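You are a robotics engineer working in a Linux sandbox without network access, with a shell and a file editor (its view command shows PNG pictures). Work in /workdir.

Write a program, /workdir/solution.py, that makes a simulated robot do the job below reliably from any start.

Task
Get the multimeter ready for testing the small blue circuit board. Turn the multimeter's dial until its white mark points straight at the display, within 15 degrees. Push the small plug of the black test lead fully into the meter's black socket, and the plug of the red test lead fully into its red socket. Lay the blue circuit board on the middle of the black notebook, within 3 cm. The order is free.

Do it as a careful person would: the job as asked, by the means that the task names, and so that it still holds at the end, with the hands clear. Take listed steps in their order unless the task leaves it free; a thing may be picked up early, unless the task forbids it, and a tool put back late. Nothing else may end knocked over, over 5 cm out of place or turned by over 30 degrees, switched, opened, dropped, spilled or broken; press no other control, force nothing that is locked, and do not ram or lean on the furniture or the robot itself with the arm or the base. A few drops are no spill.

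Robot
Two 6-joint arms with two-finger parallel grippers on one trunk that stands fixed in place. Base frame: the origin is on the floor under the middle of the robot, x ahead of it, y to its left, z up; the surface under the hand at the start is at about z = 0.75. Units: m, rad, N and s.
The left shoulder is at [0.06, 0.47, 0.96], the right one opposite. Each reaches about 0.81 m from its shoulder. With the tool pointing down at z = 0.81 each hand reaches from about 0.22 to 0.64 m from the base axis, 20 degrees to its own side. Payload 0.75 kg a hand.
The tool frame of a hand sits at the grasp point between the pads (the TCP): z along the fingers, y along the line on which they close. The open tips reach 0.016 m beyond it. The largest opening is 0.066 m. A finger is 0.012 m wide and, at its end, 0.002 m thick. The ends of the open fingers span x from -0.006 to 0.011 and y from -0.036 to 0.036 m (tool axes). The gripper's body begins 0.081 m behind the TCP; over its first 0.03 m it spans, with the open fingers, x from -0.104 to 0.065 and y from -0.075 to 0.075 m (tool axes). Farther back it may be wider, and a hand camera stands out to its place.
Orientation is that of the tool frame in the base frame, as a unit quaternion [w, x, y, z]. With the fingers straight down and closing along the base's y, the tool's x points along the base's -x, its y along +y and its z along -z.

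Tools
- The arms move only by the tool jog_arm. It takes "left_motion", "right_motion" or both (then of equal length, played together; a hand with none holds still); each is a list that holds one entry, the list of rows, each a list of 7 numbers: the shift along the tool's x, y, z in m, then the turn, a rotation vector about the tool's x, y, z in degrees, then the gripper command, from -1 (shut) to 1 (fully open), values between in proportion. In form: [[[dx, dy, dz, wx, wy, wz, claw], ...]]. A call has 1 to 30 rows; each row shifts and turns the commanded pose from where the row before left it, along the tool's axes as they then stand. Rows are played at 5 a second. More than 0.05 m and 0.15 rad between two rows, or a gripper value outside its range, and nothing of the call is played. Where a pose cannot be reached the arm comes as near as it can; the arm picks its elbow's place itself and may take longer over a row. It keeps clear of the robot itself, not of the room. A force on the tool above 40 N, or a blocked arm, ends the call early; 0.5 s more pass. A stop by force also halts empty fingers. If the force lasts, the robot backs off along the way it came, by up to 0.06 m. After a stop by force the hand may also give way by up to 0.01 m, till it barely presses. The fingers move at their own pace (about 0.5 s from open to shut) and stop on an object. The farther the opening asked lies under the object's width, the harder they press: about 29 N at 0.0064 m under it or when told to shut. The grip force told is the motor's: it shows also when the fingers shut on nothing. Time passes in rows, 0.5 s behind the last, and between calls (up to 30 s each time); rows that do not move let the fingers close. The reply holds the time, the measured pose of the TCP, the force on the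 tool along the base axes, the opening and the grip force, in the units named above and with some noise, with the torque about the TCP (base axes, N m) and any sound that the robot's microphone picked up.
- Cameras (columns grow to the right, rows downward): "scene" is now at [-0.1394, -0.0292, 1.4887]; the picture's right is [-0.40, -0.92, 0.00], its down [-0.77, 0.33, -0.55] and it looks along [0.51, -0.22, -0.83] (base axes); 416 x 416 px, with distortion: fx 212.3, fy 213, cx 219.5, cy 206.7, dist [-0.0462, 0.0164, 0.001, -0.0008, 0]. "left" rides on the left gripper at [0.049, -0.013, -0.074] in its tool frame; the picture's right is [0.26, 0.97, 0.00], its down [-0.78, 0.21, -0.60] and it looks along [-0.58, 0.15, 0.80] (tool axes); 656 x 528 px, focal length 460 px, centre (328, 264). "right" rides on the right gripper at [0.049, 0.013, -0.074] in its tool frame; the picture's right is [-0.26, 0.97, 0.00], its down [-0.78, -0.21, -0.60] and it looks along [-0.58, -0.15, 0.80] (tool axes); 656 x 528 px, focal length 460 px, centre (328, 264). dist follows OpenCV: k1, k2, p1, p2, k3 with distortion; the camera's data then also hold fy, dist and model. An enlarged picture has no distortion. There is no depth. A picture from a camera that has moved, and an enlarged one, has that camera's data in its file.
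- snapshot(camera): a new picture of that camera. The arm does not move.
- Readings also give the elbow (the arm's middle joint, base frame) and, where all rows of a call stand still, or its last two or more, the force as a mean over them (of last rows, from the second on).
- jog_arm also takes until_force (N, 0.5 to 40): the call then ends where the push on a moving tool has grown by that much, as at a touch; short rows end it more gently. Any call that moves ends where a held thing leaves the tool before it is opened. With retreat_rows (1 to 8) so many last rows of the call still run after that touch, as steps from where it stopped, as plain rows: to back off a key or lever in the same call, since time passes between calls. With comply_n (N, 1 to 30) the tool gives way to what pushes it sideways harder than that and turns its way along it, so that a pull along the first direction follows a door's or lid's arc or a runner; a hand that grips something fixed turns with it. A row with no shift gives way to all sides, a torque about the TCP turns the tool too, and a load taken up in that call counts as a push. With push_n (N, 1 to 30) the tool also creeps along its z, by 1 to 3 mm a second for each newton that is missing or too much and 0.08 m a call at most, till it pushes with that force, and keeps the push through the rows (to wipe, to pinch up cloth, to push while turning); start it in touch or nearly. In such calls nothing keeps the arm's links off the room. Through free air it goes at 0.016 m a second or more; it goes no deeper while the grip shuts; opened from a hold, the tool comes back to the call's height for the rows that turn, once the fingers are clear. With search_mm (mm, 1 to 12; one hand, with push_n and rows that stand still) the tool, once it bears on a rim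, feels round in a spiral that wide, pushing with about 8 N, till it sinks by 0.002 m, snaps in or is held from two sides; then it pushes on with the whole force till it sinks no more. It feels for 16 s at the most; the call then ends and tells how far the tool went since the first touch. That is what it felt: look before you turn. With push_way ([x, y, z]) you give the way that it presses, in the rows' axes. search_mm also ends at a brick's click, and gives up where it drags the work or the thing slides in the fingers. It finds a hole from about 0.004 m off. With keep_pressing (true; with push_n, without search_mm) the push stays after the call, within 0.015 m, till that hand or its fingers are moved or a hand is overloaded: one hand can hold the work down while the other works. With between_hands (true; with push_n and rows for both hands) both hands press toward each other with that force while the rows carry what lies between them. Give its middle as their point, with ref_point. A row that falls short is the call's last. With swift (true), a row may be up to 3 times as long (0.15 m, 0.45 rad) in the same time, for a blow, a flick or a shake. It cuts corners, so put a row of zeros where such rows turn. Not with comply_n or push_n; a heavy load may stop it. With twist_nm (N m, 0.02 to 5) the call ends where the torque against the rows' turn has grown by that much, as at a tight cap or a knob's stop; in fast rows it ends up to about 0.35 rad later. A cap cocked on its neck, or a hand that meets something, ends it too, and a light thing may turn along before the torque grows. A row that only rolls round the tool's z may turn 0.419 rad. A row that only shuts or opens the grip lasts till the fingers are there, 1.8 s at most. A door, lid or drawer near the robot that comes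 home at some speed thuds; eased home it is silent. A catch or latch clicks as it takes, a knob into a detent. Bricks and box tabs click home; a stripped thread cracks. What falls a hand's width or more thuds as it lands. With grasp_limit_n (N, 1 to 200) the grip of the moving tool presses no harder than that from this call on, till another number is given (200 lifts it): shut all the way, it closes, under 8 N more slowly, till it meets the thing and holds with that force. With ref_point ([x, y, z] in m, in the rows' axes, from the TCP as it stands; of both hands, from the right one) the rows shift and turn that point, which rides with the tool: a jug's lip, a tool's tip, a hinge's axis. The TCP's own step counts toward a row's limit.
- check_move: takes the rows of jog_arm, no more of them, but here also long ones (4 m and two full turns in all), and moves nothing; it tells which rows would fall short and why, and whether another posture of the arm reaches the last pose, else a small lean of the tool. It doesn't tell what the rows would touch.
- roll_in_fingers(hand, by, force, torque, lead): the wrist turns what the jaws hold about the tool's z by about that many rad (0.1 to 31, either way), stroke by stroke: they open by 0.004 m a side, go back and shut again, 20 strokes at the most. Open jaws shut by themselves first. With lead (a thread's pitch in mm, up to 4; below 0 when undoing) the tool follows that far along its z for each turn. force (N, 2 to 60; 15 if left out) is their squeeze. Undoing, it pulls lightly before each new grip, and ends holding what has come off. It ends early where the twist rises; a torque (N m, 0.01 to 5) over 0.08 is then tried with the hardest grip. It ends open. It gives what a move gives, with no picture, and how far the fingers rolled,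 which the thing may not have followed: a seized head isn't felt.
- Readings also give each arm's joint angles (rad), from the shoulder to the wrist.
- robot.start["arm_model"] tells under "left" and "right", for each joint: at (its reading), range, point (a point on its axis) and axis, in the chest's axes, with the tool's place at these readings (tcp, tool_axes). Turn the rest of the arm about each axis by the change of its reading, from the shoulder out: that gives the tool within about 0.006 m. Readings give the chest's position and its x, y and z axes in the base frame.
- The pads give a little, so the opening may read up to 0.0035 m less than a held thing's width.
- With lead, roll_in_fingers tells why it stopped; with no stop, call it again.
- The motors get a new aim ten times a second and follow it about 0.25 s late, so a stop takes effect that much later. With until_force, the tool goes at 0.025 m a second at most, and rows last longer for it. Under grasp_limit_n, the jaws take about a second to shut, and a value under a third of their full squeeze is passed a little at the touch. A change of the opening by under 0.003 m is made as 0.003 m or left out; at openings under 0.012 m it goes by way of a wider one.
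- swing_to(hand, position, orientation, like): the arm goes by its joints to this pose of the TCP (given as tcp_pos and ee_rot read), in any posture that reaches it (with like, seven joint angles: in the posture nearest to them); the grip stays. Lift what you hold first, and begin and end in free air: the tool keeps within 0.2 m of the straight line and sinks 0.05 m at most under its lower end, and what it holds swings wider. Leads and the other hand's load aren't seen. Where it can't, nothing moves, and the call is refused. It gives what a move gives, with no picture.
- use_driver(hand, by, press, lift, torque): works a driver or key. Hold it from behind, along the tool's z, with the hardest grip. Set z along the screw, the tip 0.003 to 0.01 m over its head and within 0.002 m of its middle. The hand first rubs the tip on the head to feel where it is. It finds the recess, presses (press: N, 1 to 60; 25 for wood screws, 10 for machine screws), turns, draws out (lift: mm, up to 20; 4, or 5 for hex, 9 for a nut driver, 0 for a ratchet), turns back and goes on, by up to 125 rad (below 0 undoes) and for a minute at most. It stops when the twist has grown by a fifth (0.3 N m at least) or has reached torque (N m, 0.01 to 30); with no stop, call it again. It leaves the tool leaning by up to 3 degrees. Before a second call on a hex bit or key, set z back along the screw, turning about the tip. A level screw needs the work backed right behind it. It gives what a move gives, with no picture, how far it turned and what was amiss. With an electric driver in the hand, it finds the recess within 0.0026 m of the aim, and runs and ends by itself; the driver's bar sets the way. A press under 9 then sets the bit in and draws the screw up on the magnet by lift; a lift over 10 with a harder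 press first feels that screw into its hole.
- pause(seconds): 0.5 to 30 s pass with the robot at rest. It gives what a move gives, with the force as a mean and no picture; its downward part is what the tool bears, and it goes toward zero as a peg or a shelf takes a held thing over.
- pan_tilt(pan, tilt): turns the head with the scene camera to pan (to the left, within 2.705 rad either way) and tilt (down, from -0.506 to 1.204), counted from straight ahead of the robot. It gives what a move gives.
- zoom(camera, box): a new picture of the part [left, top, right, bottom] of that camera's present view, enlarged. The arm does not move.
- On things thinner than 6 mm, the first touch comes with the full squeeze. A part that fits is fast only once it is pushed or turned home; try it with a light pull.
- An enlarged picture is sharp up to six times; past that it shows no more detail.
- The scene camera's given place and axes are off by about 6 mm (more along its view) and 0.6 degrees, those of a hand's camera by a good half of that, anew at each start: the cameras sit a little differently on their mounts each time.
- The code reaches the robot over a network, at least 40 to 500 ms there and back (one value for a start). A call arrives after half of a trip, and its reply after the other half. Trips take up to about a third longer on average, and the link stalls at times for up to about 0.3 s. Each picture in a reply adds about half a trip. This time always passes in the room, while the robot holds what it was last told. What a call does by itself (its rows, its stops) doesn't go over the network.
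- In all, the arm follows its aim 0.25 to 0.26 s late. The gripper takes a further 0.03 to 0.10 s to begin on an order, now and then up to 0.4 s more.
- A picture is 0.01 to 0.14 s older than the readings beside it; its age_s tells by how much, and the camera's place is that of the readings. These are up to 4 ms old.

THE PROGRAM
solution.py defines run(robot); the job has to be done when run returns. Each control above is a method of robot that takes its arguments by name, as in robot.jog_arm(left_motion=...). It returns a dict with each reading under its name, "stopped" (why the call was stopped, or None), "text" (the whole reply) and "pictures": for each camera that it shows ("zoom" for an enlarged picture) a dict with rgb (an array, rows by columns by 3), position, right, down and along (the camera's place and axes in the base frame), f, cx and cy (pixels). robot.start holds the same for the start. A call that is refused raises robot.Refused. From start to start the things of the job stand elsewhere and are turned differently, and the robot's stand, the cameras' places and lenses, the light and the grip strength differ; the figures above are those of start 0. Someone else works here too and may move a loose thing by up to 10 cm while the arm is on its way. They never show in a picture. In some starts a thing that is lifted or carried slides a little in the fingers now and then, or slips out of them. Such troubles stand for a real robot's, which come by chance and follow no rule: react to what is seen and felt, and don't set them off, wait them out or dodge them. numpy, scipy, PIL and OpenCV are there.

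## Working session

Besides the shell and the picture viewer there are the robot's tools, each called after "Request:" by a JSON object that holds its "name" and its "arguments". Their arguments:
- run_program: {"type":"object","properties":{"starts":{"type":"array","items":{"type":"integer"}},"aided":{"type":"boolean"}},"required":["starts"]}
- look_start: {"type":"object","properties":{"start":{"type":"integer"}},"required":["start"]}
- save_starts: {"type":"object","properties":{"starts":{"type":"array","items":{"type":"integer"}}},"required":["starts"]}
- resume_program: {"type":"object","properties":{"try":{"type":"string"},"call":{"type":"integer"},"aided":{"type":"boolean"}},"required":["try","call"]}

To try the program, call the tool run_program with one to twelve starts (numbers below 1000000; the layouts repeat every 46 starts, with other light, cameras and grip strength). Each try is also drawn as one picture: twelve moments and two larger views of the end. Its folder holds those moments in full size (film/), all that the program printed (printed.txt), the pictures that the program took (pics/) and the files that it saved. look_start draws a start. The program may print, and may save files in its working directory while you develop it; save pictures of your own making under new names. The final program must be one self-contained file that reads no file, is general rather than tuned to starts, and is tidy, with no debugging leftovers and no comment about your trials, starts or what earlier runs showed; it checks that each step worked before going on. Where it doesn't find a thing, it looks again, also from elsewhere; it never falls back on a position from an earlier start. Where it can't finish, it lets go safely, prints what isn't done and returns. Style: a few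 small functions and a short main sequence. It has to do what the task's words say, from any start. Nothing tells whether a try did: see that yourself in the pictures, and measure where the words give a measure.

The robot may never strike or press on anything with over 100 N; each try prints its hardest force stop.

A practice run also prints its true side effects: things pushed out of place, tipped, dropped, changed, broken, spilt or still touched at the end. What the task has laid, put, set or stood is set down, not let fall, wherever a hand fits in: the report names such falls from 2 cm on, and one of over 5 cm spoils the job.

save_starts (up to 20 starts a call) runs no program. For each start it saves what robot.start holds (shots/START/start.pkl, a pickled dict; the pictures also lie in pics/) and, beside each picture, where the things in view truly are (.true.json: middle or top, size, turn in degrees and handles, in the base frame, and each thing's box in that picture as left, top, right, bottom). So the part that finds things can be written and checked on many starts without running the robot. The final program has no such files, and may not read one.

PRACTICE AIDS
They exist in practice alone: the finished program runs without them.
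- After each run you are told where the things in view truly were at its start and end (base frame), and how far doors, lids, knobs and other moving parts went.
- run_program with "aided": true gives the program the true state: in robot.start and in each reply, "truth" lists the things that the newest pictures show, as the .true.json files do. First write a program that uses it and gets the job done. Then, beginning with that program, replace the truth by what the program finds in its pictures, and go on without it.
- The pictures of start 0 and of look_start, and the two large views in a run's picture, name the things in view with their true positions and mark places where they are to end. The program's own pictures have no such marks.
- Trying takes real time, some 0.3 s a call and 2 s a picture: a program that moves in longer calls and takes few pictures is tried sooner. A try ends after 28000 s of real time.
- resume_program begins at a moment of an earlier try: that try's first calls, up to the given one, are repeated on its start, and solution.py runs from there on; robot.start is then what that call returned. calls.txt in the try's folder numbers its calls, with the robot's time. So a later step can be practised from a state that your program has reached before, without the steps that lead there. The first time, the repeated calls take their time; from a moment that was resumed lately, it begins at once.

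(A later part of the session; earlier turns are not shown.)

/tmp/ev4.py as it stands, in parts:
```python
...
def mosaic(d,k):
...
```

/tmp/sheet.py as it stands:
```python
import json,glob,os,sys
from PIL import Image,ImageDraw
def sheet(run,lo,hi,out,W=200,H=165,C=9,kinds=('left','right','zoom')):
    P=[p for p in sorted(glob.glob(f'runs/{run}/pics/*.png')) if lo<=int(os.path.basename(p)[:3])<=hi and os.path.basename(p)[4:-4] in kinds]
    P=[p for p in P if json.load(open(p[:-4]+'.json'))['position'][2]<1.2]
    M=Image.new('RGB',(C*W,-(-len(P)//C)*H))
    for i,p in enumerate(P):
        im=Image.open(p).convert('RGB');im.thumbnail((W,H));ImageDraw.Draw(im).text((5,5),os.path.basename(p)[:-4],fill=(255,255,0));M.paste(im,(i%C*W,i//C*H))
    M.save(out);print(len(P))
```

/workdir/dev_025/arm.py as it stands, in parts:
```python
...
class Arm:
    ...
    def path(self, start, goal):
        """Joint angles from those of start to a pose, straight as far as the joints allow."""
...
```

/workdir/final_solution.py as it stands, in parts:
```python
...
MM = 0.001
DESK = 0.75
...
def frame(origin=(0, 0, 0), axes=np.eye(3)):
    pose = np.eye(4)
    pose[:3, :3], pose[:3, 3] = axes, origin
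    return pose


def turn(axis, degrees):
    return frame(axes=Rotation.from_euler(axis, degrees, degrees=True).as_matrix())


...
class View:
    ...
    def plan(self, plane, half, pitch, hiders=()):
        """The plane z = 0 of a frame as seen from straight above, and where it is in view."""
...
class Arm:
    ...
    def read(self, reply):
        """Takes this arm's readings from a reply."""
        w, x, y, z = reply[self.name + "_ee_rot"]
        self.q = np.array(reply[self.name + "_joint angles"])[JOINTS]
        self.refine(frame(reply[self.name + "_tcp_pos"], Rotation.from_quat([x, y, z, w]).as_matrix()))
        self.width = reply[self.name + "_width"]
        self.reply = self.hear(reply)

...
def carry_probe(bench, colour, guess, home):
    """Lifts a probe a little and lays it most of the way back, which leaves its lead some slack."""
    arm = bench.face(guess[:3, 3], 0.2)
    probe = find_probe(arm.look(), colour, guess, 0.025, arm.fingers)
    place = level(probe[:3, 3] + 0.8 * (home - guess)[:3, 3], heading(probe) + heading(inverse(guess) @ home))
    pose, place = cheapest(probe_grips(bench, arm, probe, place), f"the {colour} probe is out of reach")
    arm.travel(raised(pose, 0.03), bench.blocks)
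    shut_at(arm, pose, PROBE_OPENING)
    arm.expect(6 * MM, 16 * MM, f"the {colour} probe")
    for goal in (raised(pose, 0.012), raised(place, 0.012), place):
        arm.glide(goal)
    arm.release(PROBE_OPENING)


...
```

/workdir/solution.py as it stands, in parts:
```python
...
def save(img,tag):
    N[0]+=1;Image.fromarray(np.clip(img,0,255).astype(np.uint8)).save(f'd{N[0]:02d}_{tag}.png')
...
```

View /workdir/pics/m.png

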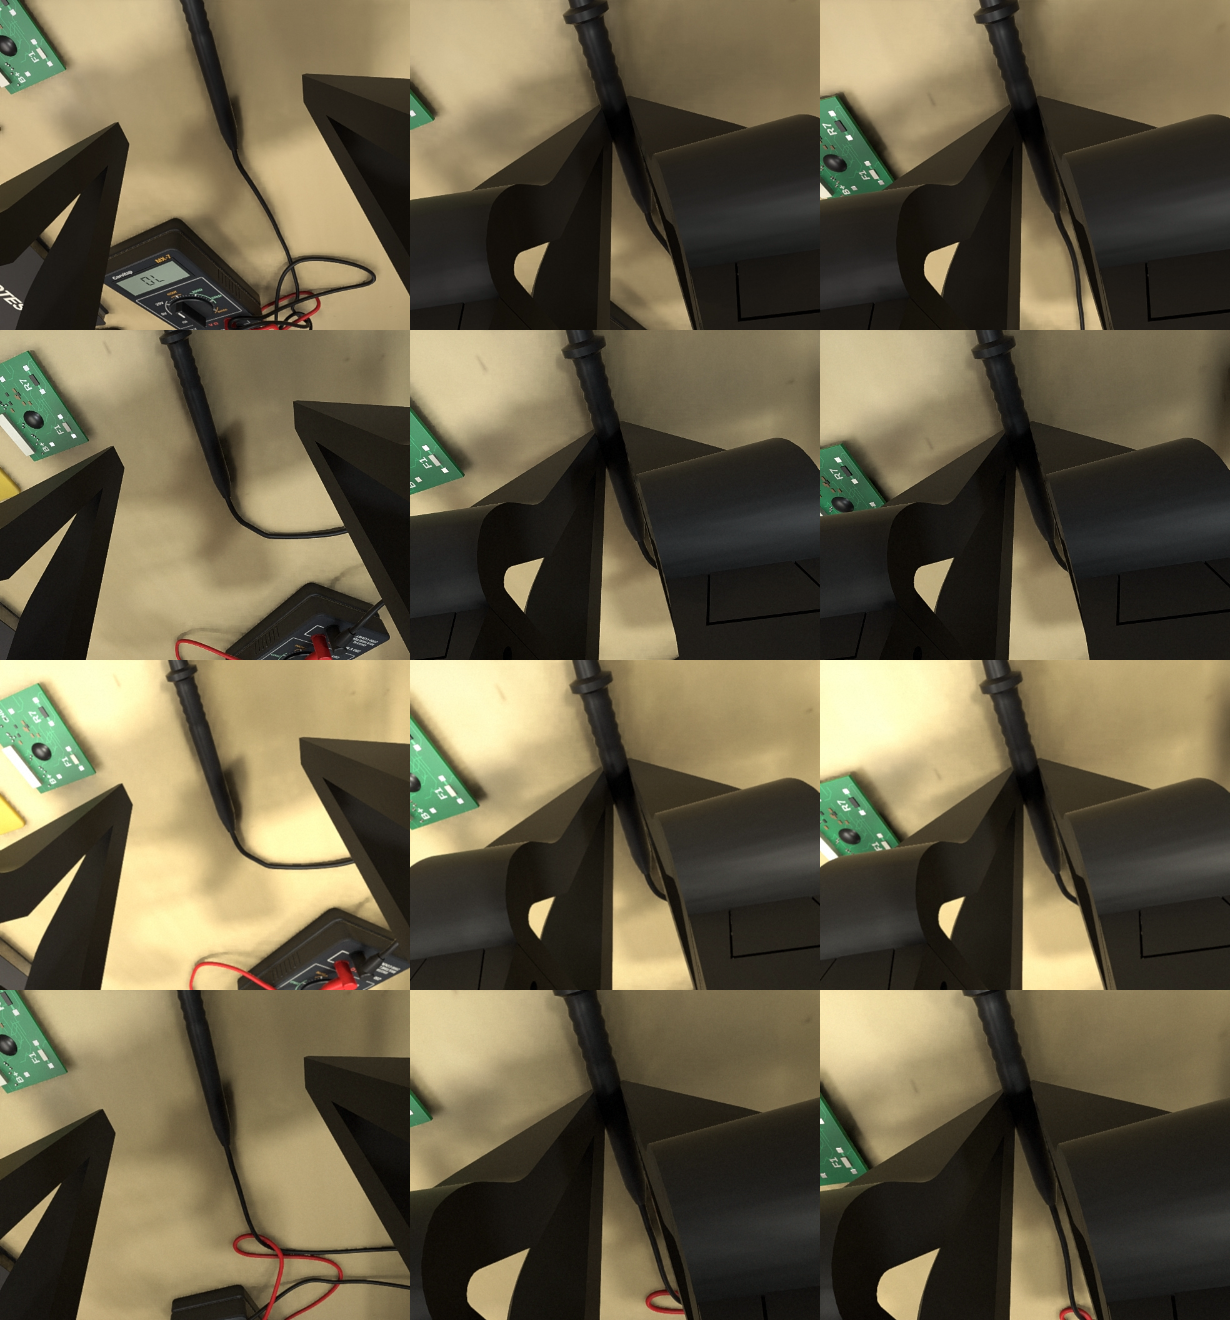

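```bash
cd /workdir && sed -i 's/arm.expect(6 \* MM, 16 \* MM/arm.expect(5 * MM, 16 * MM/' dev/probe.py && cp -r dev dev_094 && python3 final.py && cp final_solution.py solution.py && python3 -m py_compile solution.py && grep -n "trace\|keep(\|open(\|pickle\|truth\|dbg" solution.py; diff solution_092.py solution.py
```

```text
unused top set()
unused attrs set()
long meter_sketch 28
long fit_outline 24
long search_plug 27
long turn_dial 24
long hand_over 23
long take 24
no doc ['__init__', '__init__', '__init__', '__init__']
1826 lines 167 functions
927c927
<         self.desk, self.meter, self.tall, self.seated, self.tries = None, None, [], {}, 0
---
>         self.first_view, self.desk, self.meter, self.tall, self.seated, self.tries = None, None, None, [], {}, 0
978a979
>         self.first_view = self.first_view or self.desk
1732a1734,1785
> # ---- Putting a probe back ----
> 
> PROBE = [np.vstack([ring(3, -50, 0, 5), ring(5, -36, 0, 5), ring(5, 36, 0, 5), ring(3, 50, 0, 5)])]
> PROBE_OPENING = 24 * MM
> 
> 
> def find_probe(view, colour, guess=frame([0.36, 0, DESK]), reach=(0.14, 0.4), hiders=()):
>     """The pose of a lead's probe, turned as nearly like the guess as its outline allows."""
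>     turns = [turn("z", yaw) for yaw in range(-88, 92, 4)]
>     score, probe = spot_body(view, colour, guess, PROBE, turns, reach, MM, hiders, 1 if colour == "red" else 1.5)
>     if score < 0.4:
>         raise Trouble(f"the {colour} probe was not found")
>     return probe
> 
> 
> def probe_grips(bench, arm, probe, place):
>     """Costs and poses for pinching a probe, and for laying it down at a place."""
>     for flip, tilt, along in product((0, 180), (0, 12, 25), (0, -0.02, 0.02)):
>         poses = [each @ pinch([along, 0, 0], flip, tilt) for each in (probe, place)]
>         room = gap(np.vstack([apply(pose, finger_edges(PROBE_OPENING)) for pose in poses]), bench.blocks[1:])
>         if room > 3 * MM and all(arm.reaches(raised(pose, up), bench.blocks) for pose in poses for up in (0, 0.03)):
>             roll = abs(arm.solve(poses[0])[5] - arm.solve(poses[1])[5])
>             yield 20 * abs(along) + tilt / 50 + roll + max(1 - room / 0.01, 0) + arm.strain(poses[0]), *poses
> 
> 
> def carry_probe(bench, colour, guess, home):
>     """Lifts a probe a little and lays it most of the way back, which leaves its lead some slack."""
>     arm = bench.face(guess[:3, 3], 0.2)
>     probe = find_probe(arm.look(), colour, guess, 0.025, arm.fingers)
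>     place = level(probe[:3, 3] + 0.8 * (home - guess)[:3, 3], heading(probe) + heading(inverse(guess) @ home))
>     pose, place = cheapest(probe_grips(bench, arm, probe, place), f"the {colour} probe is out of reach")
>     arm.travel(raised(pose, 0.03), bench.blocks)
>     shut_at(arm, pose, PROBE_OPENING)
>     arm.expect(5 * MM, 16 * MM, f"the {colour} probe")
>     for goal in (raised(pose, 0.012), raised(place, 0.012), place):
>         arm.glide(goal)
>     arm.release(PROBE_OPENING)
> 
> 
> def put_back_probes(bench):
>     """True where both probes are seen about where they lay at first; else puts back one that its
>     lead has drawn along."""
>     view = bench.survey()
>     for colour in SOCKETS:
>         home = find_probe(bench.first_view, colour)
>         probe = find_probe(view, colour, home, 0.15)
>         if norm((probe - home)[:3, 3]) > 0.035 or abs(heading(inverse(home) @ probe)) > 21:
>             carry_probe(bench, colour, probe, home)
>             return False
>     return True
> 
> 
1757c1810
<     """Dial, board and plugs; then looks all four over again, as a later step may have undone an earlier one."""
---
>     """Dial, board and plugs; then looks everything over again, as a later step may have undone an earlier one."""
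1763c1816
<     steps |= {"the blue board": (lay_board,), "the dial": (turn_dial,)}
---
>     steps |= {"the blue board": (lay_board,), "putting the probes back": (put_back_probes,), "the dial": (turn_dial,)}
```

Request:
{"name": "run_program", "arguments": {"starts": [276,277,278,279,280,281,282,283,284,285,443,320]}}

```text
start 276: the program ran to its end; ended at 475 s after 215 calls; force stops 0; side effects: none; picture: runs/094_start276/film.png
truly, at the start (base frame, m): range dial middle [0.349, -0.048, 0.78], turned to 45.0 degrees (shut 0.0, open 270.0); multimeter middle [0.353, -0.048, 0.763], turned -95.0 degrees; salvaged circuit board middle [0.3, -0.166, 0.754], turned -109.0 degrees; notebook middle [0.59, -0.138, 0.756], turned -90.0 degrees; test lead middle [0.27, -0.082, 0.753]; spare circuit board middle [0.37, -0.24, 0.754], turned -90.0 degrees; test probe middle [0.292, -0.26, 0.755], turned -90.0 degrees; test lead middle [0.244, 0.162, 0.743]; ruler middle [0.426, -0.36, 0.751], turned -90.0 degrees; test probe middle [0.348, 0.19, 0.755], turned -90.0 degrees; glass fuse middle [0.492, -0.303, 0.757], turned -98.0 degrees; case screw middle [0.502, 0.057, 0.756], turned 50.0 degrees; small battery middle [0.479, 0.138, 0.759], turned -78.0 degrees; case screw middle [0.516, 0.047, 0.756], turned -50.0 degrees; blown fuse middle [0.532, -0.304, 0.757], turned -88.0 degrees; screw tray middle [0.525, 0.05, 0.756], turned -94.0 degrees
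truly, at the end (base frame, m): range dial middle [0.349, -0.052, 0.78], turned to 135.0 degrees (shut 0.0, open 270.0); test lead plug middle [0.294, -0.063, 0.784], turned 7.0 degrees; multimeter middle [0.353, -0.052, 0.763], turned -93.0 degrees; test lead plug middle [0.317, -0.059, 0.784], turned -123.0 degrees; salvaged circuit board middle [0.597, -0.132, 0.767], turned -56.0 degrees; notebook middle [0.59, -0.138, 0.756], turned -90.0 degrees; test probe middle [0.288, -0.26, 0.755], turned -82.0 degrees; test probe middle [0.348, 0.19, 0.755], turned -90.0 degrees; spare circuit board middle [0.37, -0.24, 0.754], turned -90.0 degrees; steel parts dish middle [0.3, -0.48, 0.771], turned -90.0 degrees; test lead middle [0.276, 0.146, 0.755]; ruler middle [0.426, -0.36, 0.751], turned -90.0 degrees; small battery middle [0.461, 0.196, 0.759], turned -87.0 degrees; glass fuse middle [0.492, -0.303, 0.757], turned -98.0 degrees; test lead middle [0.253, -0.062, 0.756]; power resistor middle [0.486, -0.408, 0.758], turned -84.0 degrees
truly, parts that move: range dial turns from 0 (shut) to 270 (open) degrees: 45 at the start, 44.2 to 135.4 on the way, 135 at the end; computer power button slides from 0 (shut) to 2 (open) mm: -0 at the start, -0 to -0 on the way, -0 at the end
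All done.

start 277: the program ran to its end; ended at 416 s after 251 calls; force stops 0; side effects: none; picture: runs/094_start277/film.png
truly, at the start (base frame, m): range dial middle [0.417, 0.065, 0.78], turned to 45.0 degrees (shut 0.0, open 270.0); test lead plug middle [0.3, 0.027, 0.757], turned 80.0 degrees; multimeter middle [0.417, 0.069, 0.763], turned 4.0 degrees; test lead plug middle [0.38, -0.029, 0.757], turned -94.0 degrees; salvaged circuit board middle [0.42, -0.127, 0.754], turned -109.0 degrees; notebook middle [0.583, -0.048, 0.756], turned -89.0 degrees; test lead middle [0.35, 0.198, 0.752]; test probe middle [0.403, 0.24, 0.755], turned -89.0 degrees; small battery middle [0.529, 0.188, 0.759], turned -78.0 degrees; small battery middle [0.511, 0.246, 0.759], turned -87.0 degrees; small battery middle [0.545, 0.245, 0.759], turned -91.0 degrees; case screw middle [0.552, 0.107, 0.756], turned 50.0 degrees; battery tray middle [0.56, 0.22, 0.758], turned -88.0 degrees; small battery middle [0.574, 0.189, 0.759], turned -98.0 degrees; case screw middle [0.566, 0.097, 0.756], turned -50.0 degrees; case screw middle [0.579, 0.106, 0.756], turned 5.0 degrees
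truly, at the end (base frame, m): range dial middle [0.417, 0.062, 0.78], turned to 135.0 degrees (shut 0.0, open 270.0); test lead plug middle [0.432, 0.009, 0.784], turned 78.0 degrees; multimeter middle [0.417, 0.066, 0.763], turned 2.0 degrees; test lead plug middle [0.433, 0.034, 0.784], turned -100.0 degrees; salvaged circuit board middle [0.578, -0.049, 0.767], turned -142.0 degrees; notebook middle [0.584, -0.049, 0.756], turned -89.0 degrees; steel parts dish middle [0.35, -0.43, 0.771], turned -90.0 degrees; test lead middle [0.358, 0.202, 0.757]; test probe middle [0.342, -0.21, 0.755], turned -89.0 degrees; test probe middle [0.403, 0.24, 0.755], turned -89.0 degrees; spare circuit board middle [0.42, -0.19, 0.754], turned -90.0 degrees; ruler middle [0.476, -0.31, 0.751], turned -90.0 degrees; small battery middle [0.511, 0.246, 0.759], turned -87.0 degrees; power resistor middle [0.536, -0.358, 0.758], turned -84.0 degrees; small battery middle [0.545, 0.245, 0.759], turned -91.0 degrees; small battery middle [0.529, 0.188, 0.759], turned -78.0 degrees
truly, parts that move: range dial turns from 0 (shut) to 270 (open) degrees: 45 at the start, 44.9 to 135 on the way, 135 at the end
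Trouble: the right arm was stopped: stopped in row 11 (right hand): the held thing left the tool; the commanded pose is now the measured one.
Trouble: the blue board is not where it was seen.
All done.

start 278: the program ran to its end; ended at 381 s after 212 calls; force stops 0; side effects: none; picture: runs/094_start278/film.png
truly, at the start (base frame, m): range dial middle [0.366, -0.05, 0.78], turned to 45.0 degrees (shut 0.0, open 270.0); multimeter middle [0.37, -0.05, 0.763], turned -90.0 degrees; salvaged circuit board middle [0.346, -0.128, 0.754], turned 168.0 degrees; notebook middle [0.603, -0.176, 0.756], turned -180.0 degrees; spare circuit board middle [0.37, -0.29, 0.754], turned -90.0 degrees; test probe middle [0.288, -0.31, 0.755], turned -90.0 degrees; glass fuse middle [0.492, -0.353, 0.757], turned -98.0 degrees; ruler middle [0.426, -0.41, 0.751], turned -90.0 degrees; blown fuse middle [0.532, -0.354, 0.757], turned -88.0 degrees; test lead middle [0.297, 0.144, 0.752]; test probe middle [0.352, 0.14, 0.755], turned -90.0 degrees; test lead middle [0.279, -0.054, 0.754]; glass fuse middle [0.572, -0.355, 0.757], turned -78.0 degrees; power resistor middle [0.486, -0.458, 0.758], turned -84.0 degrees; parts tray middle [0.535, -0.42, 0.758], turned -92.0 degrees; small battery middle [0.461, 0.146, 0.759], turned -87.0 degrees
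truly, at the end (base frame, m): range dial middle [0.362, -0.05, 0.781], turned to 135.0 degrees (shut 0.0, open 270.0); test lead plug middle [0.308, -0.065, 0.785], turned 13.0 degrees; multimeter middle [0.366, -0.049, 0.764], turned -91.0 degrees; test lead plug middle [0.328, -0.058, 0.785], turned -95.0 degrees; salvaged circuit board middle [0.596, -0.177, 0.767], turned -150.0 degrees; notebook middle [0.603, -0.176, 0.756], turned -180.0 degrees; test probe middle [0.288, -0.31, 0.755], turned -90.0 degrees; computer power button middle [0.455, 0.447, 1.121], slid to -0.0 (shut 0.0, open 0.002); spare circuit board middle [0.37, -0.29, 0.754], turned -90.0 degrees; test lead middle [0.304, 0.139, 0.756]; test probe middle [0.352, 0.14, 0.755], turned -90.0 degrees; ruler middle [0.426, -0.41, 0.751], turned -90.0 degrees; steel parts dish middle [0.3, -0.53, 0.771], turned -90.0 degrees; glass fuse middle [0.492, -0.353, 0.757], turned -98.0 degrees; plastic jug middle [0.384, 0.587, 0.818], turned -10.0 degrees; test lead middle [0.268, -0.047, 0.755]
truly, parts that move: range dial turns from 0 (shut) to 270 (open) degrees: 45 at the start, 44.4 to 135 on the way, 135 at the end; computer power button slides from 0 (shut) to 2 (open) mm: -0 at the start, -0 to -0 on the way, -0 at the end
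All done.

start 279: the program ran to its end; ended at 367 s after 201 calls; force stops 0; side effects: none; picture: runs/094_start279/film.png
truly, at the start (base frame, m): range dial middle [0.28, -0.019, 0.78], turned to 45.0 degrees (shut 0.0, open 270.0); test lead plug middle [0.408, -0.117, 0.758], turned 94.0 degrees; multimeter middle [0.276, -0.019, 0.763], turned 95.0 degrees; salvaged circuit board middle [0.39, -0.036, 0.754], turned -16.0 degrees; notebook middle [0.56, -0.13, 0.756], turned -90.0 degrees; test lead middle [0.285, -0.018, 0.758]; test probe middle [0.292, -0.26, 0.755], turned -89.0 degrees; spare circuit board middle [0.37, -0.24, 0.754], turned -90.0 degrees; test probe middle [0.348, 0.19, 0.755], turned -90.0 degrees; test lead middle [0.285, 0.225, 0.753]; small battery middle [0.479, 0.138, 0.759], turned -78.0 degrees; small battery middle [0.461, 0.196, 0.759], turned -87.0 degrees; case screw middle [0.502, 0.057, 0.756], turned 50.0 degrees; glass fuse middle [0.492, -0.303, 0.757], turned -98.0 degrees; small battery middle [0.495, 0.195, 0.759], turned -91.0 degrees; ruler middle [0.426, -0.36, 0.751], turned -90.0 degrees
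truly, at the end (base frame, m): range dial middle [0.28, -0.018, 0.78], turned to 135.0 degrees (shut 0.0, open 270.0); test lead plug middle [0.332, 0.0, 0.784], turned -176.0 degrees; multimeter middle [0.276, -0.019, 0.763], turned 95.0 degrees; test lead plug middle [0.307, 0.001, 0.784], turned -25.0 degrees; salvaged circuit board middle [0.555, -0.128, 0.767], turned -57.0 degrees; notebook middle [0.56, -0.13, 0.756], turned -90.0 degrees; test probe middle [0.292, -0.26, 0.755], turned -89.0 degrees; test lead middle [0.3, 0.201, 0.755]; spare circuit board middle [0.37, -0.24, 0.754], turned -90.0 degrees; steel parts dish middle [0.3, -0.48, 0.771], turned -90.0 degrees; test probe middle [0.348, 0.19, 0.755], turned -90.0 degrees; ruler middle [0.426, -0.36, 0.751], turned -90.0 degrees; glass fuse middle [0.492, -0.303, 0.757], turned -98.0 degrees; power resistor middle [0.486, -0.408, 0.758], turned -84.0 degrees; blown fuse middle [0.532, -0.304, 0.757], turned -88.0 degrees; small battery middle [0.495, 0.195, 0.759], turned -91.0 degrees
truly, parts that move: range dial turns from 0 (shut) to 270 (open) degrees: 45 at the start, 45 to 135.1 on the way, 135 at the end
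All done.

start 280: the program ran to its end; ended at 449 s after 233 calls; force stops 0; side effects: none; picture: runs/094_start280/film.png
truly, at the start (base frame, m): range dial middle [0.293, 0.041, 0.78], turned to 45.0 degrees (shut 0.0, open 270.0); test lead plug middle [0.408, -0.195, 0.757], turned 59.0 degrees; multimeter middle [0.297, 0.042, 0.763], turned -83.0 degrees; test lead plug middle [0.445, 0.1, 0.757], turned -105.0 degrees; salvaged circuit board middle [0.281, -0.157, 0.754], turned 53.0 degrees; notebook middle [0.609, -0.122, 0.756], turned 10.0 degrees; test probe middle [0.402, 0.19, 0.755], turned -90.0 degrees; test lead middle [0.416, 0.233, 0.757]; test lead middle [0.322, -0.042, 0.752]; small battery middle [0.529, 0.138, 0.759], turned -78.0 degrees; test probe middle [0.342, -0.26, 0.755], turned -90.0 degrees; small battery middle [0.511, 0.196, 0.759], turned -87.0 degrees; spare circuit board middle [0.42, -0.24, 0.754], turned -90.0 degrees; case screw middle [0.552, 0.057, 0.756], turned 50.0 degrees; small battery middle [0.545, 0.195, 0.759], turned -91.0 degrees; battery tray middle [0.56, 0.17, 0.758], turned -88.0 degrees
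truly, at the end (base frame, m): range dial middle [0.291, 0.038, 0.78], turned to 135.0 degrees (shut 0.0, open 270.0); test lead plug middle [0.244, 0.013, 0.784], turned 85.0 degrees; multimeter middle [0.295, 0.038, 0.763], turned -84.0 degrees; test lead plug middle [0.264, 0.022, 0.784], turned -156.0 degrees; salvaged circuit board middle [0.602, -0.122, 0.767], turned -57.0 degrees; notebook middle [0.609, -0.122, 0.756], turned 10.0 degrees; test probe middle [0.342, -0.259, 0.755], turned -89.0 degrees; test lead middle [0.321, 0.157, 0.765]; steel parts dish middle [0.35, -0.48, 0.771], turned -90.0 degrees; test probe middle [0.402, 0.19, 0.755], turned -90.0 degrees; spare circuit board middle [0.42, -0.24, 0.754], turned -90.0 degrees; ruler middle [0.476, -0.36, 0.751], turned -90.0 degrees; small battery middle [0.511, 0.196, 0.759], turned -87.0 degrees; glass fuse middle [0.542, -0.303, 0.757], turned -98.0 degrees; power resistor middle [0.536, -0.408, 0.758], turned -84.0 degrees; test lead middle [0.295, -0.019, 0.754]
truly, parts that move: range dial turns from 0 (shut) to 270 (open) degrees: 45 at the start, 44.7 to 135.2 on the way, 135 at the end
Trouble: the right arm was stopped: stopped in row 5 (right hand): the held thing left the tool; the commanded pose is now the measured one.
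All done.

start 281: the program ran to its end; ended at 519 s after 229 calls; force stops 0; side effects: none; picture: runs/094_start281/film.png
truly, at the start (base frame, m): range dial middle [0.415, -0.021, 0.78], turned to 45.0 degrees (shut 0.0, open 270.0); test lead plug middle [0.361, -0.161, 0.757], turned 60.0 degrees; multimeter middle [0.416, -0.017, 0.763], turned -20.0 degrees; test lead plug middle [0.284, 0.18, 0.757], turned 28.0 degrees; salvaged circuit board middle [0.433, -0.126, 0.754], turned 111.0 degrees; notebook middle [0.627, -0.116, 0.756], turned -112.0 degrees; test lead middle [0.255, -0.049, 0.743]; test probe middle [0.342, -0.26, 0.755], turned -90.0 degrees; spare circuit board middle [0.42, -0.24, 0.754], turned -90.0 degrees; test probe middle [0.398, 0.19, 0.755], turned -90.0 degrees; test lead middle [0.304, 0.243, 0.75]; small battery middle [0.529, 0.138, 0.759], turned -78.0 degrees; small battery middle [0.511, 0.196, 0.759], turned -87.0 degrees; case screw middle [0.552, 0.058, 0.756], turned 50.0 degrees; case screw middle [0.566, 0.047, 0.756], turned -50.0 degrees; small battery middle [0.545, 0.195, 0.759], turned -91.0 degrees
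truly, at the end (base frame, m): range dial middle [0.416, -0.024, 0.78], turned to 135.0 degrees (shut 0.0, open 270.0); test lead plug middle [0.411, -0.079, 0.784], turned 70.0 degrees; multimeter middle [0.417, -0.02, 0.763], turned -19.0 degrees; test lead plug middle [0.417, -0.055, 0.784], turned -79.0 degrees; salvaged circuit board middle [0.63, -0.113, 0.767], turned 32.0 degrees; notebook middle [0.627, -0.116, 0.756], turned -112.0 degrees; test probe middle [0.342, -0.26, 0.755], turned -90.0 degrees; steel parts dish middle [0.35, -0.48, 0.771], turned -90.0 degrees; test probe middle [0.398, 0.19, 0.755], turned -90.0 degrees; spare circuit board middle [0.42, -0.24, 0.754], turned -90.0 degrees; ruler middle [0.476, -0.36, 0.751], turned -90.0 degrees; test lead middle [0.386, 0.076, 0.77]; small battery middle [0.511, 0.196, 0.759], turned -87.0 degrees; glass fuse middle [0.542, -0.302, 0.757], turned -98.0 degrees; test lead middle [0.261, -0.044, 0.743]; power resistor middle [0.536, -0.408, 0.758], turned -84.0 degrees
truly, parts that move: range dial turns from 0 (shut) to 270 (open) degrees: 45 at the start, 44.2 to 135.4 on the way, 135 at the end
All done.

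start 282: the program ran to its end; ended at 398 s after 217 calls; force stops 0; side effects: none; picture: runs/094_start282/film.png
truly, at the start (base frame, m): range dial middle [0.306, 0.128, 0.78], turned to 45.0 degrees (shut 0.0, open 270.0); multimeter middle [0.308, 0.132, 0.763], turned -29.0 degrees; salvaged circuit board middle [0.364, -0.047, 0.754], turned 32.0 degrees; notebook middle [0.52, 0.014, 0.756], turned -92.0 degrees; spare circuit board middle [0.37, -0.14, 0.754], turned -90.0 degrees; test probe middle [0.291, -0.16, 0.756], turned -90.0 degrees; test probe middle [0.352, 0.29, 0.755], turned -90.0 degrees; small battery middle [0.479, 0.238, 0.759], turned -78.0 degrees; small battery middle [0.461, 0.296, 0.759], turned -87.0 degrees; glass fuse middle [0.492, -0.203, 0.757], turned -98.0 degrees; test lead middle [0.344, 0.351, 0.754]; small battery middle [0.495, 0.295, 0.759], turned -91.0 degrees; case screw middle [0.502, 0.157, 0.756], turned 50.0 degrees; ruler middle [0.426, -0.26, 0.751], turned -90.0 degrees; small battery middle [0.524, 0.239, 0.759], turned -98.0 degrees; battery tray middle [0.51, 0.27, 0.758], turned -88.0 degrees
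truly, at the end (base frame, m): range dial middle [0.307, 0.124, 0.78], turned to 135.0 degrees (shut 0.0, open 270.0); test lead plug middle [0.297, 0.069, 0.784], turned 78.0 degrees; multimeter middle [0.309, 0.128, 0.763], turned -27.0 degrees; test lead plug middle [0.305, 0.093, 0.784], turned -103.0 degrees; salvaged circuit board middle [0.519, 0.012, 0.767], turned 45.0 degrees; notebook middle [0.52, 0.014, 0.756], turned -92.0 degrees; steel parts dish middle [0.3, -0.38, 0.771], turned -90.0 degrees; test lead middle [0.337, 0.329, 0.758]; test probe middle [0.352, 0.29, 0.755], turned -90.0 degrees; test probe middle [0.292, -0.16, 0.755], turned -87.0 degrees; ruler middle [0.426, -0.26, 0.751], turned -90.0 degrees; spare circuit board middle [0.37, -0.14, 0.754], turned -90.0 degrees; power resistor middle [0.486, -0.308, 0.758], turned -84.0 degrees; small battery middle [0.479, 0.238, 0.759], turned -78.0 degrees; battery tray middle [0.51, 0.27, 0.758], turned -88.0 degrees; glass fuse middle [0.492, -0.203, 0.757], turned -98.0 degrees
truly, parts that move: range dial turns from 0 (shut) to 270 (open) degrees: 45 at the start, 43.7 to 135 on the way, 135 at the end
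All done.

start 283: the program ran to its end; ended at 409 s after 214 calls; force stops 0; side effects: none; picture: runs/094_start283/film.png
truly, at the start (base frame, m): range dial middle [0.364, -0.011, 0.78], turned to 45.0 degrees (shut 0.0, open 270.0); multimeter middle [0.36, -0.011, 0.763], turned 96.0 degrees; salvaged circuit board middle [0.307, -0.092, 0.754], turned -103.0 degrees; notebook middle [0.561, -0.112, 0.756], turned 84.0 degrees; small battery middle [0.479, 0.188, 0.759], turned -78.0 degrees; case screw middle [0.502, 0.107, 0.756], turned 50.0 degrees; test probe middle [0.35, 0.24, 0.756], turned -90.0 degrees; small battery middle [0.461, 0.246, 0.759], turned -87.0 degrees; case screw middle [0.516, 0.097, 0.756], turned -50.0 degrees; small battery middle [0.524, 0.189, 0.759], turned -98.0 degrees; case screw middle [0.529, 0.106, 0.756], turned 5.0 degrees; test lead middle [0.297, 0.233, 0.754]; screw tray middle [0.525, 0.1, 0.756], turned -94.0 degrees; small battery middle [0.495, 0.245, 0.759], turned -91.0 degrees; battery tray middle [0.51, 0.22, 0.758], turned -88.0 degrees; case screw middle [0.544, 0.094, 0.756], turned -10.0 degrees
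truly, at the end (base frame, m): range dial middle [0.36, -0.009, 0.78], turned to 135.0 degrees (shut 0.0, open 270.0); test lead plug middle [0.406, 0.005, 0.784], turned 98.0 degrees; multimeter middle [0.356, -0.01, 0.763], turned 98.0 degrees; test lead plug middle [0.386, 0.01, 0.784], turned -6.0 degrees; salvaged circuit board middle [0.553, -0.11, 0.767], turned -143.0 degrees; notebook middle [0.561, -0.112, 0.756], turned 84.0 degrees; steel parts dish middle [0.3, -0.43, 0.771], turned -90.0 degrees; test probe middle [0.292, -0.21, 0.755], turned -89.0 degrees; test probe middle [0.35, 0.24, 0.756], turned -90.0 degrees; test lead middle [0.323, 0.201, 0.76]; spare circuit board middle [0.37, -0.19, 0.754], turned -90.0 degrees; ruler middle [0.426, -0.31, 0.751], turned -90.0 degrees; power resistor middle [0.486, -0.358, 0.758], turned -84.0 degrees; glass fuse middle [0.492, -0.253, 0.757], turned -98.0 degrees; small battery middle [0.495, 0.245, 0.759], turned -91.0 degrees; small battery middle [0.479, 0.188, 0.759], turned -78.0 degrees
truly, parts that move: range dial turns from 0 (shut) to 270 (open) degrees: 45 at the start, 44.9 to 135 on the way, 135 at the end
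All done.

start 284: the program ran to its end; ended at 2228 s after 741 calls; force stops 1, the hardest at 44 N; side effects: none; picture: runs/094_start284/film.png
truly, at the start (base frame, m): range dial middle [0.352, 0.066, 0.78], turned to 45.0 degrees (shut 0.0, open 270.0); test lead plug middle [0.384, -0.009, 0.757], turned 13.0 degrees; multimeter middle [0.348, 0.067, 0.763], turned 82.0 degrees; salvaged circuit board middle [0.291, -0.024, 0.754], turned -119.0 degrees; notebook middle [0.574, 0.005, 0.756], turned 92.0 degrees; test probe middle [0.342, -0.16, 0.755], turned -89.0 degrees; spare circuit board middle [0.42, -0.14, 0.754], turned -90.0 degrees; ruler middle [0.476, -0.26, 0.751], turned -90.0 degrees; test lead middle [0.26, 0.084, 0.752]; glass fuse middle [0.542, -0.203, 0.757], turned -98.0 degrees; test lead middle [0.291, 0.249, 0.741]; test probe middle [0.398, 0.29, 0.755], turned -90.0 degrees; blown fuse middle [0.582, -0.204, 0.757], turned -88.0 degrees; steel parts dish middle [0.35, -0.38, 0.771], turned -90.0 degrees; power resistor middle [0.536, -0.308, 0.758], turned -84.0 degrees; parts tray middle [0.585, -0.27, 0.758], turned -92.0 degrees
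truly, at the end (base frame, m): range dial middle [0.35, 0.073, 0.78], turned to 135.0 degrees (shut 0.0, open 270.0); test lead plug middle [0.401, 0.075, 0.784], turned 104.0 degrees; multimeter middle [0.346, 0.074, 0.763], turned 82.0 degrees; test lead plug middle [0.38, 0.083, 0.784], turned -9.0 degrees; salvaged circuit board middle [0.572, 0.007, 0.767], turned -44.0 degrees; notebook middle [0.574, 0.005, 0.756], turned 92.0 degrees; steel parts dish middle [0.35, -0.38, 0.771], turned -90.0 degrees; test lead middle [0.336, 0.108, 0.762]; test probe middle [0.333, -0.116, 0.755], turned -80.0 degrees; ruler middle [0.476, -0.26, 0.751], turned -90.0 degrees; test lead middle [0.309, 0.078, 0.766]; spare circuit board middle [0.42, -0.14, 0.754], turned -90.0 degrees; power resistor middle [0.536, -0.308, 0.758], turned -84.0 degrees; glass fuse middle [0.542, -0.203, 0.757], turned -98.0 degrees; battery tray middle [0.56, 0.27, 0.758], turned -88.0 degrees; precision screwdriver middle [0.573, -0.422, 0.756], turned -6.0 degrees
truly, parts that move: range dial turns from 0 (shut) to 270 (open) degrees: 45 at the start, 44.8 to 135 on the way, 135 at the end
Trouble: the red plug was not found.
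Trouble: the red plug was not found.
Trouble: the red plug was not found.
Trouble: the red plug is not where it was seen.
Trouble: the red plug was not found.
Trouble: the red probe was not found.
Trouble: the red probe was not found.
Trouble: the red probe was not found.
Trouble: the red probe was not found.
Trouble: the red probe was not found.
Trouble: the red probe was not found.
Trouble: the red probe was not found.
Trouble: the red probe was not found.
Trouble: the red probe was not found.
Trouble: the red probe was not found.
Trouble: the red probe was not found.
Trouble: the red probe was not found.
Trouble: the red probe was not found.
Trouble: the red probe was not found.
Trouble: the red probe was not found.
Trouble: the red probe was not found.
Not done: putting the probes back.

start 285: the program ran to its end; ended at 427 s after 221 calls; force stops 0; side effects: none; picture: runs/094_start285/film.png
truly, at the start (base frame, m): range dial middle [0.386, 0.045, 0.78], turned to 45.0 degrees (shut 0.0, open 270.0); multimeter middle [0.385, 0.041, 0.763], turned 168.0 degrees; salvaged circuit board middle [0.405, -0.08, 0.754], turned 131.0 degrees; notebook middle [0.59, -0.097, 0.756], turned -78.0 degrees; spare circuit board middle [0.37, -0.19, 0.754], turned -90.0 degrees; test probe middle [0.292, -0.21, 0.755], turned -90.0 degrees; ruler middle [0.426, -0.31, 0.751], turned -90.0 degrees; glass fuse middle [0.492, -0.253, 0.757], turned -98.0 degrees; test lead middle [0.309, 0.236, 0.752]; case screw middle [0.502, 0.107, 0.756], turned 50.0 degrees; test probe middle [0.348, 0.24, 0.755], turned -90.0 degrees; small battery middle [0.479, 0.188, 0.759], turned -78.0 degrees; case screw middle [0.516, 0.097, 0.756], turned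 -50.0 degrees; screw tray middle [0.525, 0.1, 0.756], turned -94.0 degrees; case screw middle [0.529, 0.106, 0.756], turned 5.0 degrees; blown fuse middle [0.532, -0.254, 0.757], turned -88.0 degrees
truly, at the end (base frame, m): range dial middle [0.385, 0.053, 0.78], turned to 135.0 degrees (shut 0.0, open 270.0); test lead plug middle [0.38, 0.108, 0.784], turned -89.0 degrees; multimeter middle [0.384, 0.049, 0.763], turned 169.0 degrees; test lead plug middle [0.372, 0.088, 0.784], turned 4.0 degrees; salvaged circuit board middle [0.585, -0.097, 0.767], turned 121.0 degrees; notebook middle [0.59, -0.097, 0.756], turned -78.0 degrees; steel parts dish middle [0.3, -0.43, 0.771], turned -90.0 degrees; test lead middle [0.316, 0.237, 0.756]; test probe middle [0.348, 0.24, 0.755], turned -90.0 degrees; test probe middle [0.292, -0.21, 0.755], turned -89.0 degrees; ruler middle [0.426, -0.31, 0.751], turned -90.0 degrees; spare circuit board middle [0.37, -0.19, 0.754], turned -90.0 degrees; small battery middle [0.461, 0.246, 0.759], turned -87.0 degrees; power resistor middle [0.486, -0.358, 0.758], turned -84.0 degrees; small battery middle [0.495, 0.245, 0.759], turned -91.0 degrees; glass fuse middle [0.492, -0.253, 0.757], turned -98.0 degrees
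truly, parts that move: range dial turns from 0 (shut) to 270 (open) degrees: 45 at the start, 44.4 to 135 on the way, 135 at the end
All done.

start 443: the program ran to its end; ended at 513 s after 254 calls; force stops 0; side effects: none; picture: runs/094_start443/film.png
truly, at the start (base frame, m): range dial middle [0.29, 0.093, 0.78], turned to 45.0 degrees (shut 0.0, open 270.0); multimeter middle [0.293, 0.096, 0.763], turned -48.0 degrees; test lead plug middle [0.369, 0.184, 0.757], turned -175.0 degrees; salvaged circuit board middle [0.25, -0.046, 0.754], turned -97.0 degrees; notebook middle [0.582, -0.019, 0.756], turned 175.0 degrees; spare circuit board middle [0.37, -0.14, 0.754], turned -90.0 degrees; glass fuse middle [0.492, -0.203, 0.757], turned -98.0 degrees; test probe middle [0.29, -0.16, 0.756], turned -90.0 degrees; blown fuse middle [0.532, -0.204, 0.757], turned -88.0 degrees; ruler middle [0.426, -0.26, 0.751], turned -90.0 degrees; glass fuse middle [0.572, -0.205, 0.757], turned -78.0 degrees; parts tray middle [0.535, -0.27, 0.758], turned -92.0 degrees; power resistor middle [0.486, -0.308, 0.758], turned -84.0 degrees; test lead middle [0.371, 0.295, 0.754]; test probe middle [0.352, 0.29, 0.755], turned -90.0 degrees; small battery middle [0.479, 0.238, 0.759], turned -78.0 degrees
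truly, at the end (base frame, m): range dial middle [0.29, 0.094, 0.78], turned to 135.0 degrees (shut 0.0, open 270.0); test lead plug middle [0.261, 0.046, 0.784], turned 57.0 degrees; multimeter middle [0.293, 0.097, 0.763], turned -47.0 degrees; test lead plug middle [0.279, 0.065, 0.784], turned -138.0 degrees; salvaged circuit board middle [0.575, -0.013, 0.767], turned -133.0 degrees; notebook middle [0.581, -0.02, 0.756], turned 175.0 degrees; steel parts dish middle [0.3, -0.38, 0.771], turned -90.0 degrees; test probe middle [0.352, 0.29, 0.755], turned -90.0 degrees; test lead middle [0.346, 0.272, 0.756]; test probe middle [0.291, -0.156, 0.755], turned -89.0 degrees; ruler middle [0.426, -0.26, 0.751], turned -90.0 degrees; spare circuit board middle [0.37, -0.14, 0.754], turned -90.0 degrees; power resistor middle [0.486, -0.308, 0.758], turned -84.0 degrees; small battery middle [0.479, 0.238, 0.759], turned -78.0 degrees; small battery middle [0.495, 0.295, 0.759], turned -91.0 degrees; glass fuse middle [0.492, -0.203, 0.757], turned -98.0 degrees
truly, parts that move: range dial turns from 0 (shut) to 270 (open) degrees: 45 at the start, 44.2 to 135 on the way, 135 at the end
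All done.

start 320: the program ran to its end; ended at 1029 s after 326 calls; force stops 0; side effects: none; picture: runs/094_start320/film.png
truly, at the start (base frame, m): range dial middle [0.42, -0.037, 0.78], turned to 45.0 degrees (shut 0.0, open 270.0); multimeter middle [0.421, -0.041, 0.763], turned -168.0 degrees; salvaged circuit board middle [0.395, -0.294, 0.754], turned -13.0 degrees; notebook middle [0.613, -0.099, 0.756], turned 82.0 degrees; test probe middle [0.342, -0.26, 0.755], turned -90.0 degrees; spare circuit board middle [0.42, -0.24, 0.754], turned -90.0 degrees; test lead middle [0.253, 0.017, 0.746]; test lead middle [0.352, 0.195, 0.752]; ruler middle [0.476, -0.36, 0.751], turned -90.0 degrees; test probe middle [0.398, 0.19, 0.755], turned -90.0 degrees; glass fuse middle [0.542, -0.303, 0.757], turned -98.0 degrees; blown fuse middle [0.582, -0.304, 0.757], turned -88.0 degrees; steel parts dish middle [0.35, -0.48, 0.771], turned -90.0 degrees; power resistor middle [0.536, -0.408, 0.758], turned -84.0 degrees; small battery middle [0.529, 0.138, 0.759], turned -78.0 degrees; small battery middle [0.511, 0.196, 0.759], turned -87.0 degrees
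truly, at the end (base frame, m): range dial middle [0.416, -0.044, 0.78], turned to 135.0 degrees (shut 0.0, open 270.0); test lead plug middle [0.391, 0.006, 0.784], turned -78.0 degrees; multimeter middle [0.416, -0.048, 0.763], turned -169.0 degrees; test lead plug middle [0.395, -0.019, 0.784], turned 86.0 degrees; salvaged circuit board middle [0.61, -0.09, 0.767], turned 34.0 degrees; notebook middle [0.612, -0.1, 0.756], turned 82.0 degrees; test probe middle [0.341, -0.254, 0.755], turned -86.0 degrees; steel parts dish middle [0.35, -0.48, 0.771], turned -90.0 degrees; test lead middle [0.363, 0.177, 0.755]; spare circuit board middle [0.42, -0.24, 0.754], turned -90.0 degrees; test probe middle [0.398, 0.19, 0.755], turned -90.0 degrees; ruler middle [0.476, -0.36, 0.751], turned -90.0 degrees; test lead middle [0.356, -0.042, 0.764]; small battery middle [0.511, 0.196, 0.759], turned -87.0 degrees; glass fuse middle [0.542, -0.303, 0.757], turned -98.0 degrees; power resistor middle [0.536, -0.408, 0.758], turned -84.0 degrees
truly, parts that move: range dial turns from 0 (shut) to 270 (open) degrees: 45 at the start, 45 to 135.1 on the way, 135 at the end
Trouble: the red plug was not found.
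All done.
```

```bash
cd /workdir && cmp solution.py final_solution.py && cp solution.py solution_094.py; cat > /tmp/ev10.py <<'E'
exec(open('/tmp/ev4.py').read().split("if __name__")[0])
import sys
from PIL import ImageDraw
run=sys.argv[1]
ks=[int(os.path.basename(p)[:3]) for p in sorted(glob.glob(f'runs/{run}/pics/*_scene.png'))][1:]
print(ks)
if len(sys.argv)>2: ks=[int(k) for k in sys.argv[2].split(',')]
ims=[]
for k in ks[:12]:
    v=mosaic(f'runs/{run}/pics',k)
    im=v.plan(frame([0.35,0.08,DESK])@turn('z',-90),(0.32,0.18),1.25*MM)[0]
    im=Image.fromarray(np.uint8(im));ImageDraw.Draw(im).text((5,5),f'{run} {k}',fill=(255,255,0));ims.append(im)
w,h=ims[0].size
M=Image.new('RGB',(3*w,-(-len(ims)//3)*h))
for i,im in enumerate(ims): M.paste(im,(i%3*w,i//3*h))
M.save('pics/m.png');print(M.size)
E
python3 /tmp/ev10.py 094_start284
```

```text
[5, 48, 83, 88, 97, 167, 216, 225, 275, 283, 335, 343, 365, 500, 558, 617, 622, 627, 632, 637, 642, 647, 652, 657, 662, 667, 672, 677, 682, 687, 692, 697, 711, 716, 721, 726, 731, 736, 741, 746, 751, 756, 761, 766, 771, 776, 781, 786, 791]
(1539, 1156)
```

View /workdir/pics/m.png

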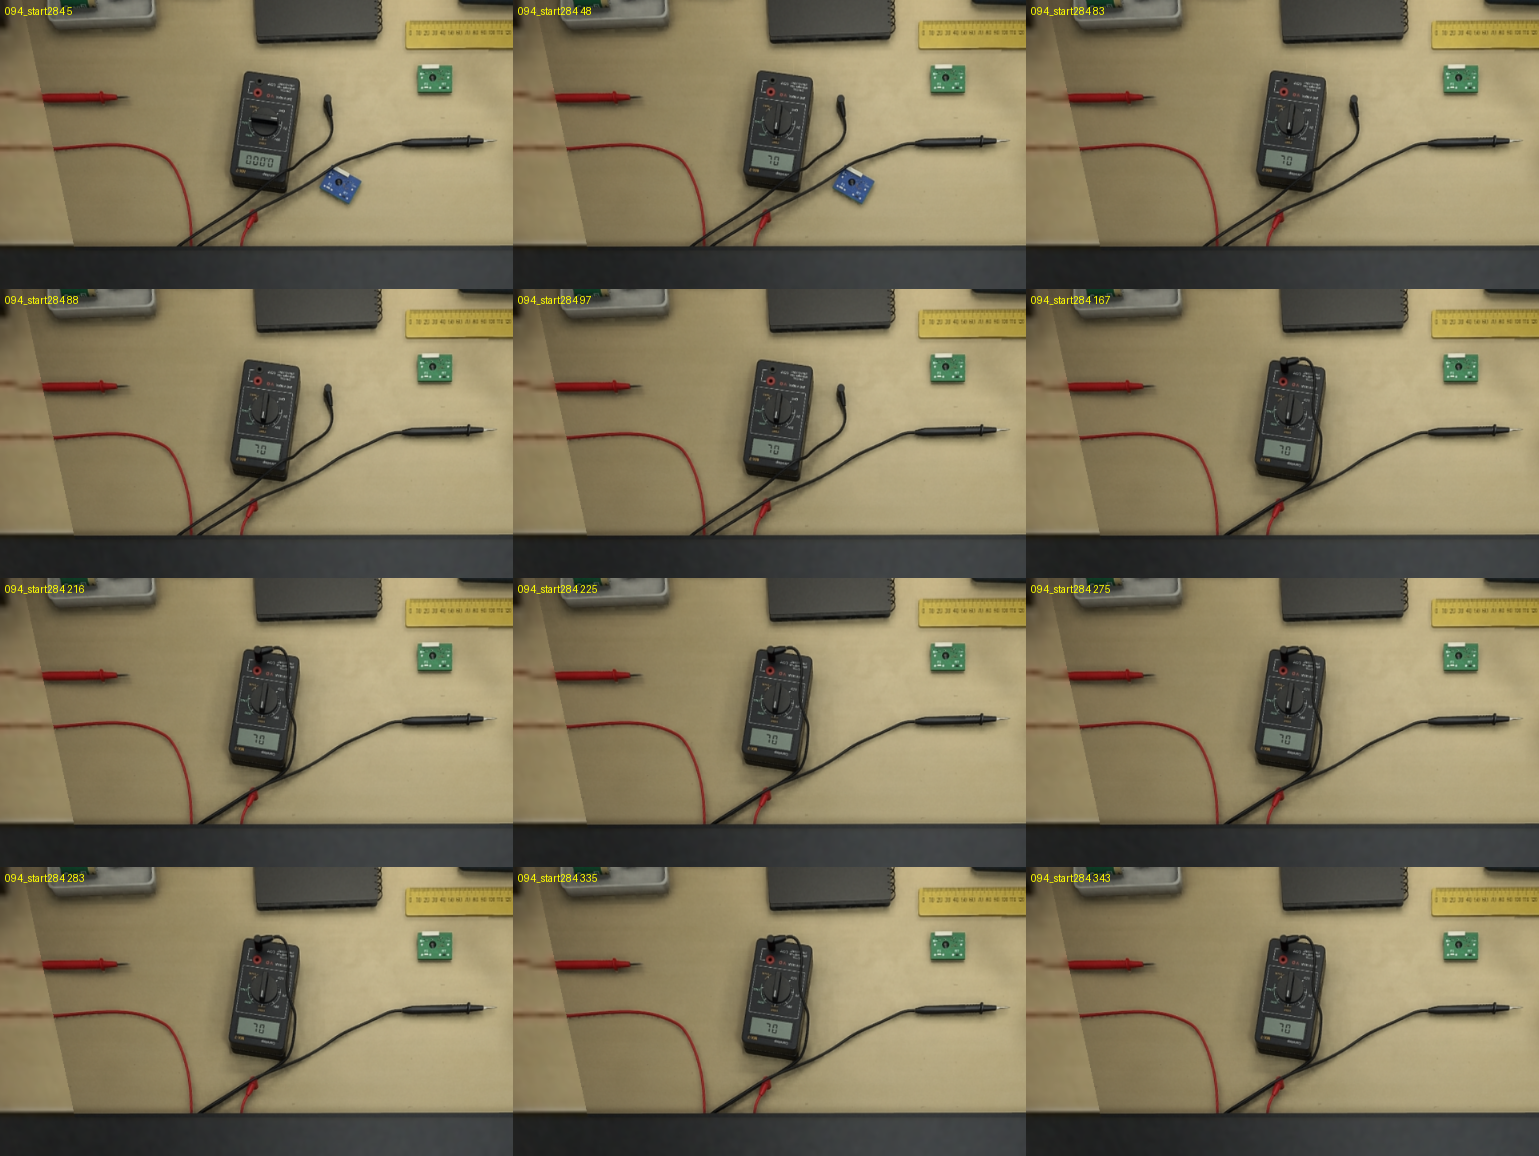

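```bash
cd /workdir && python3 /tmp/ev10.py 094_start284 365,500,558,617,697,791 >/dev/null; python3 -c "
exec(open('/tmp/sheet.py').read()); sheet('094_start284',88,620,'pics/s.png',W=190,H=155,C=10,kinds=('zoom',))"
```

```text
85
```

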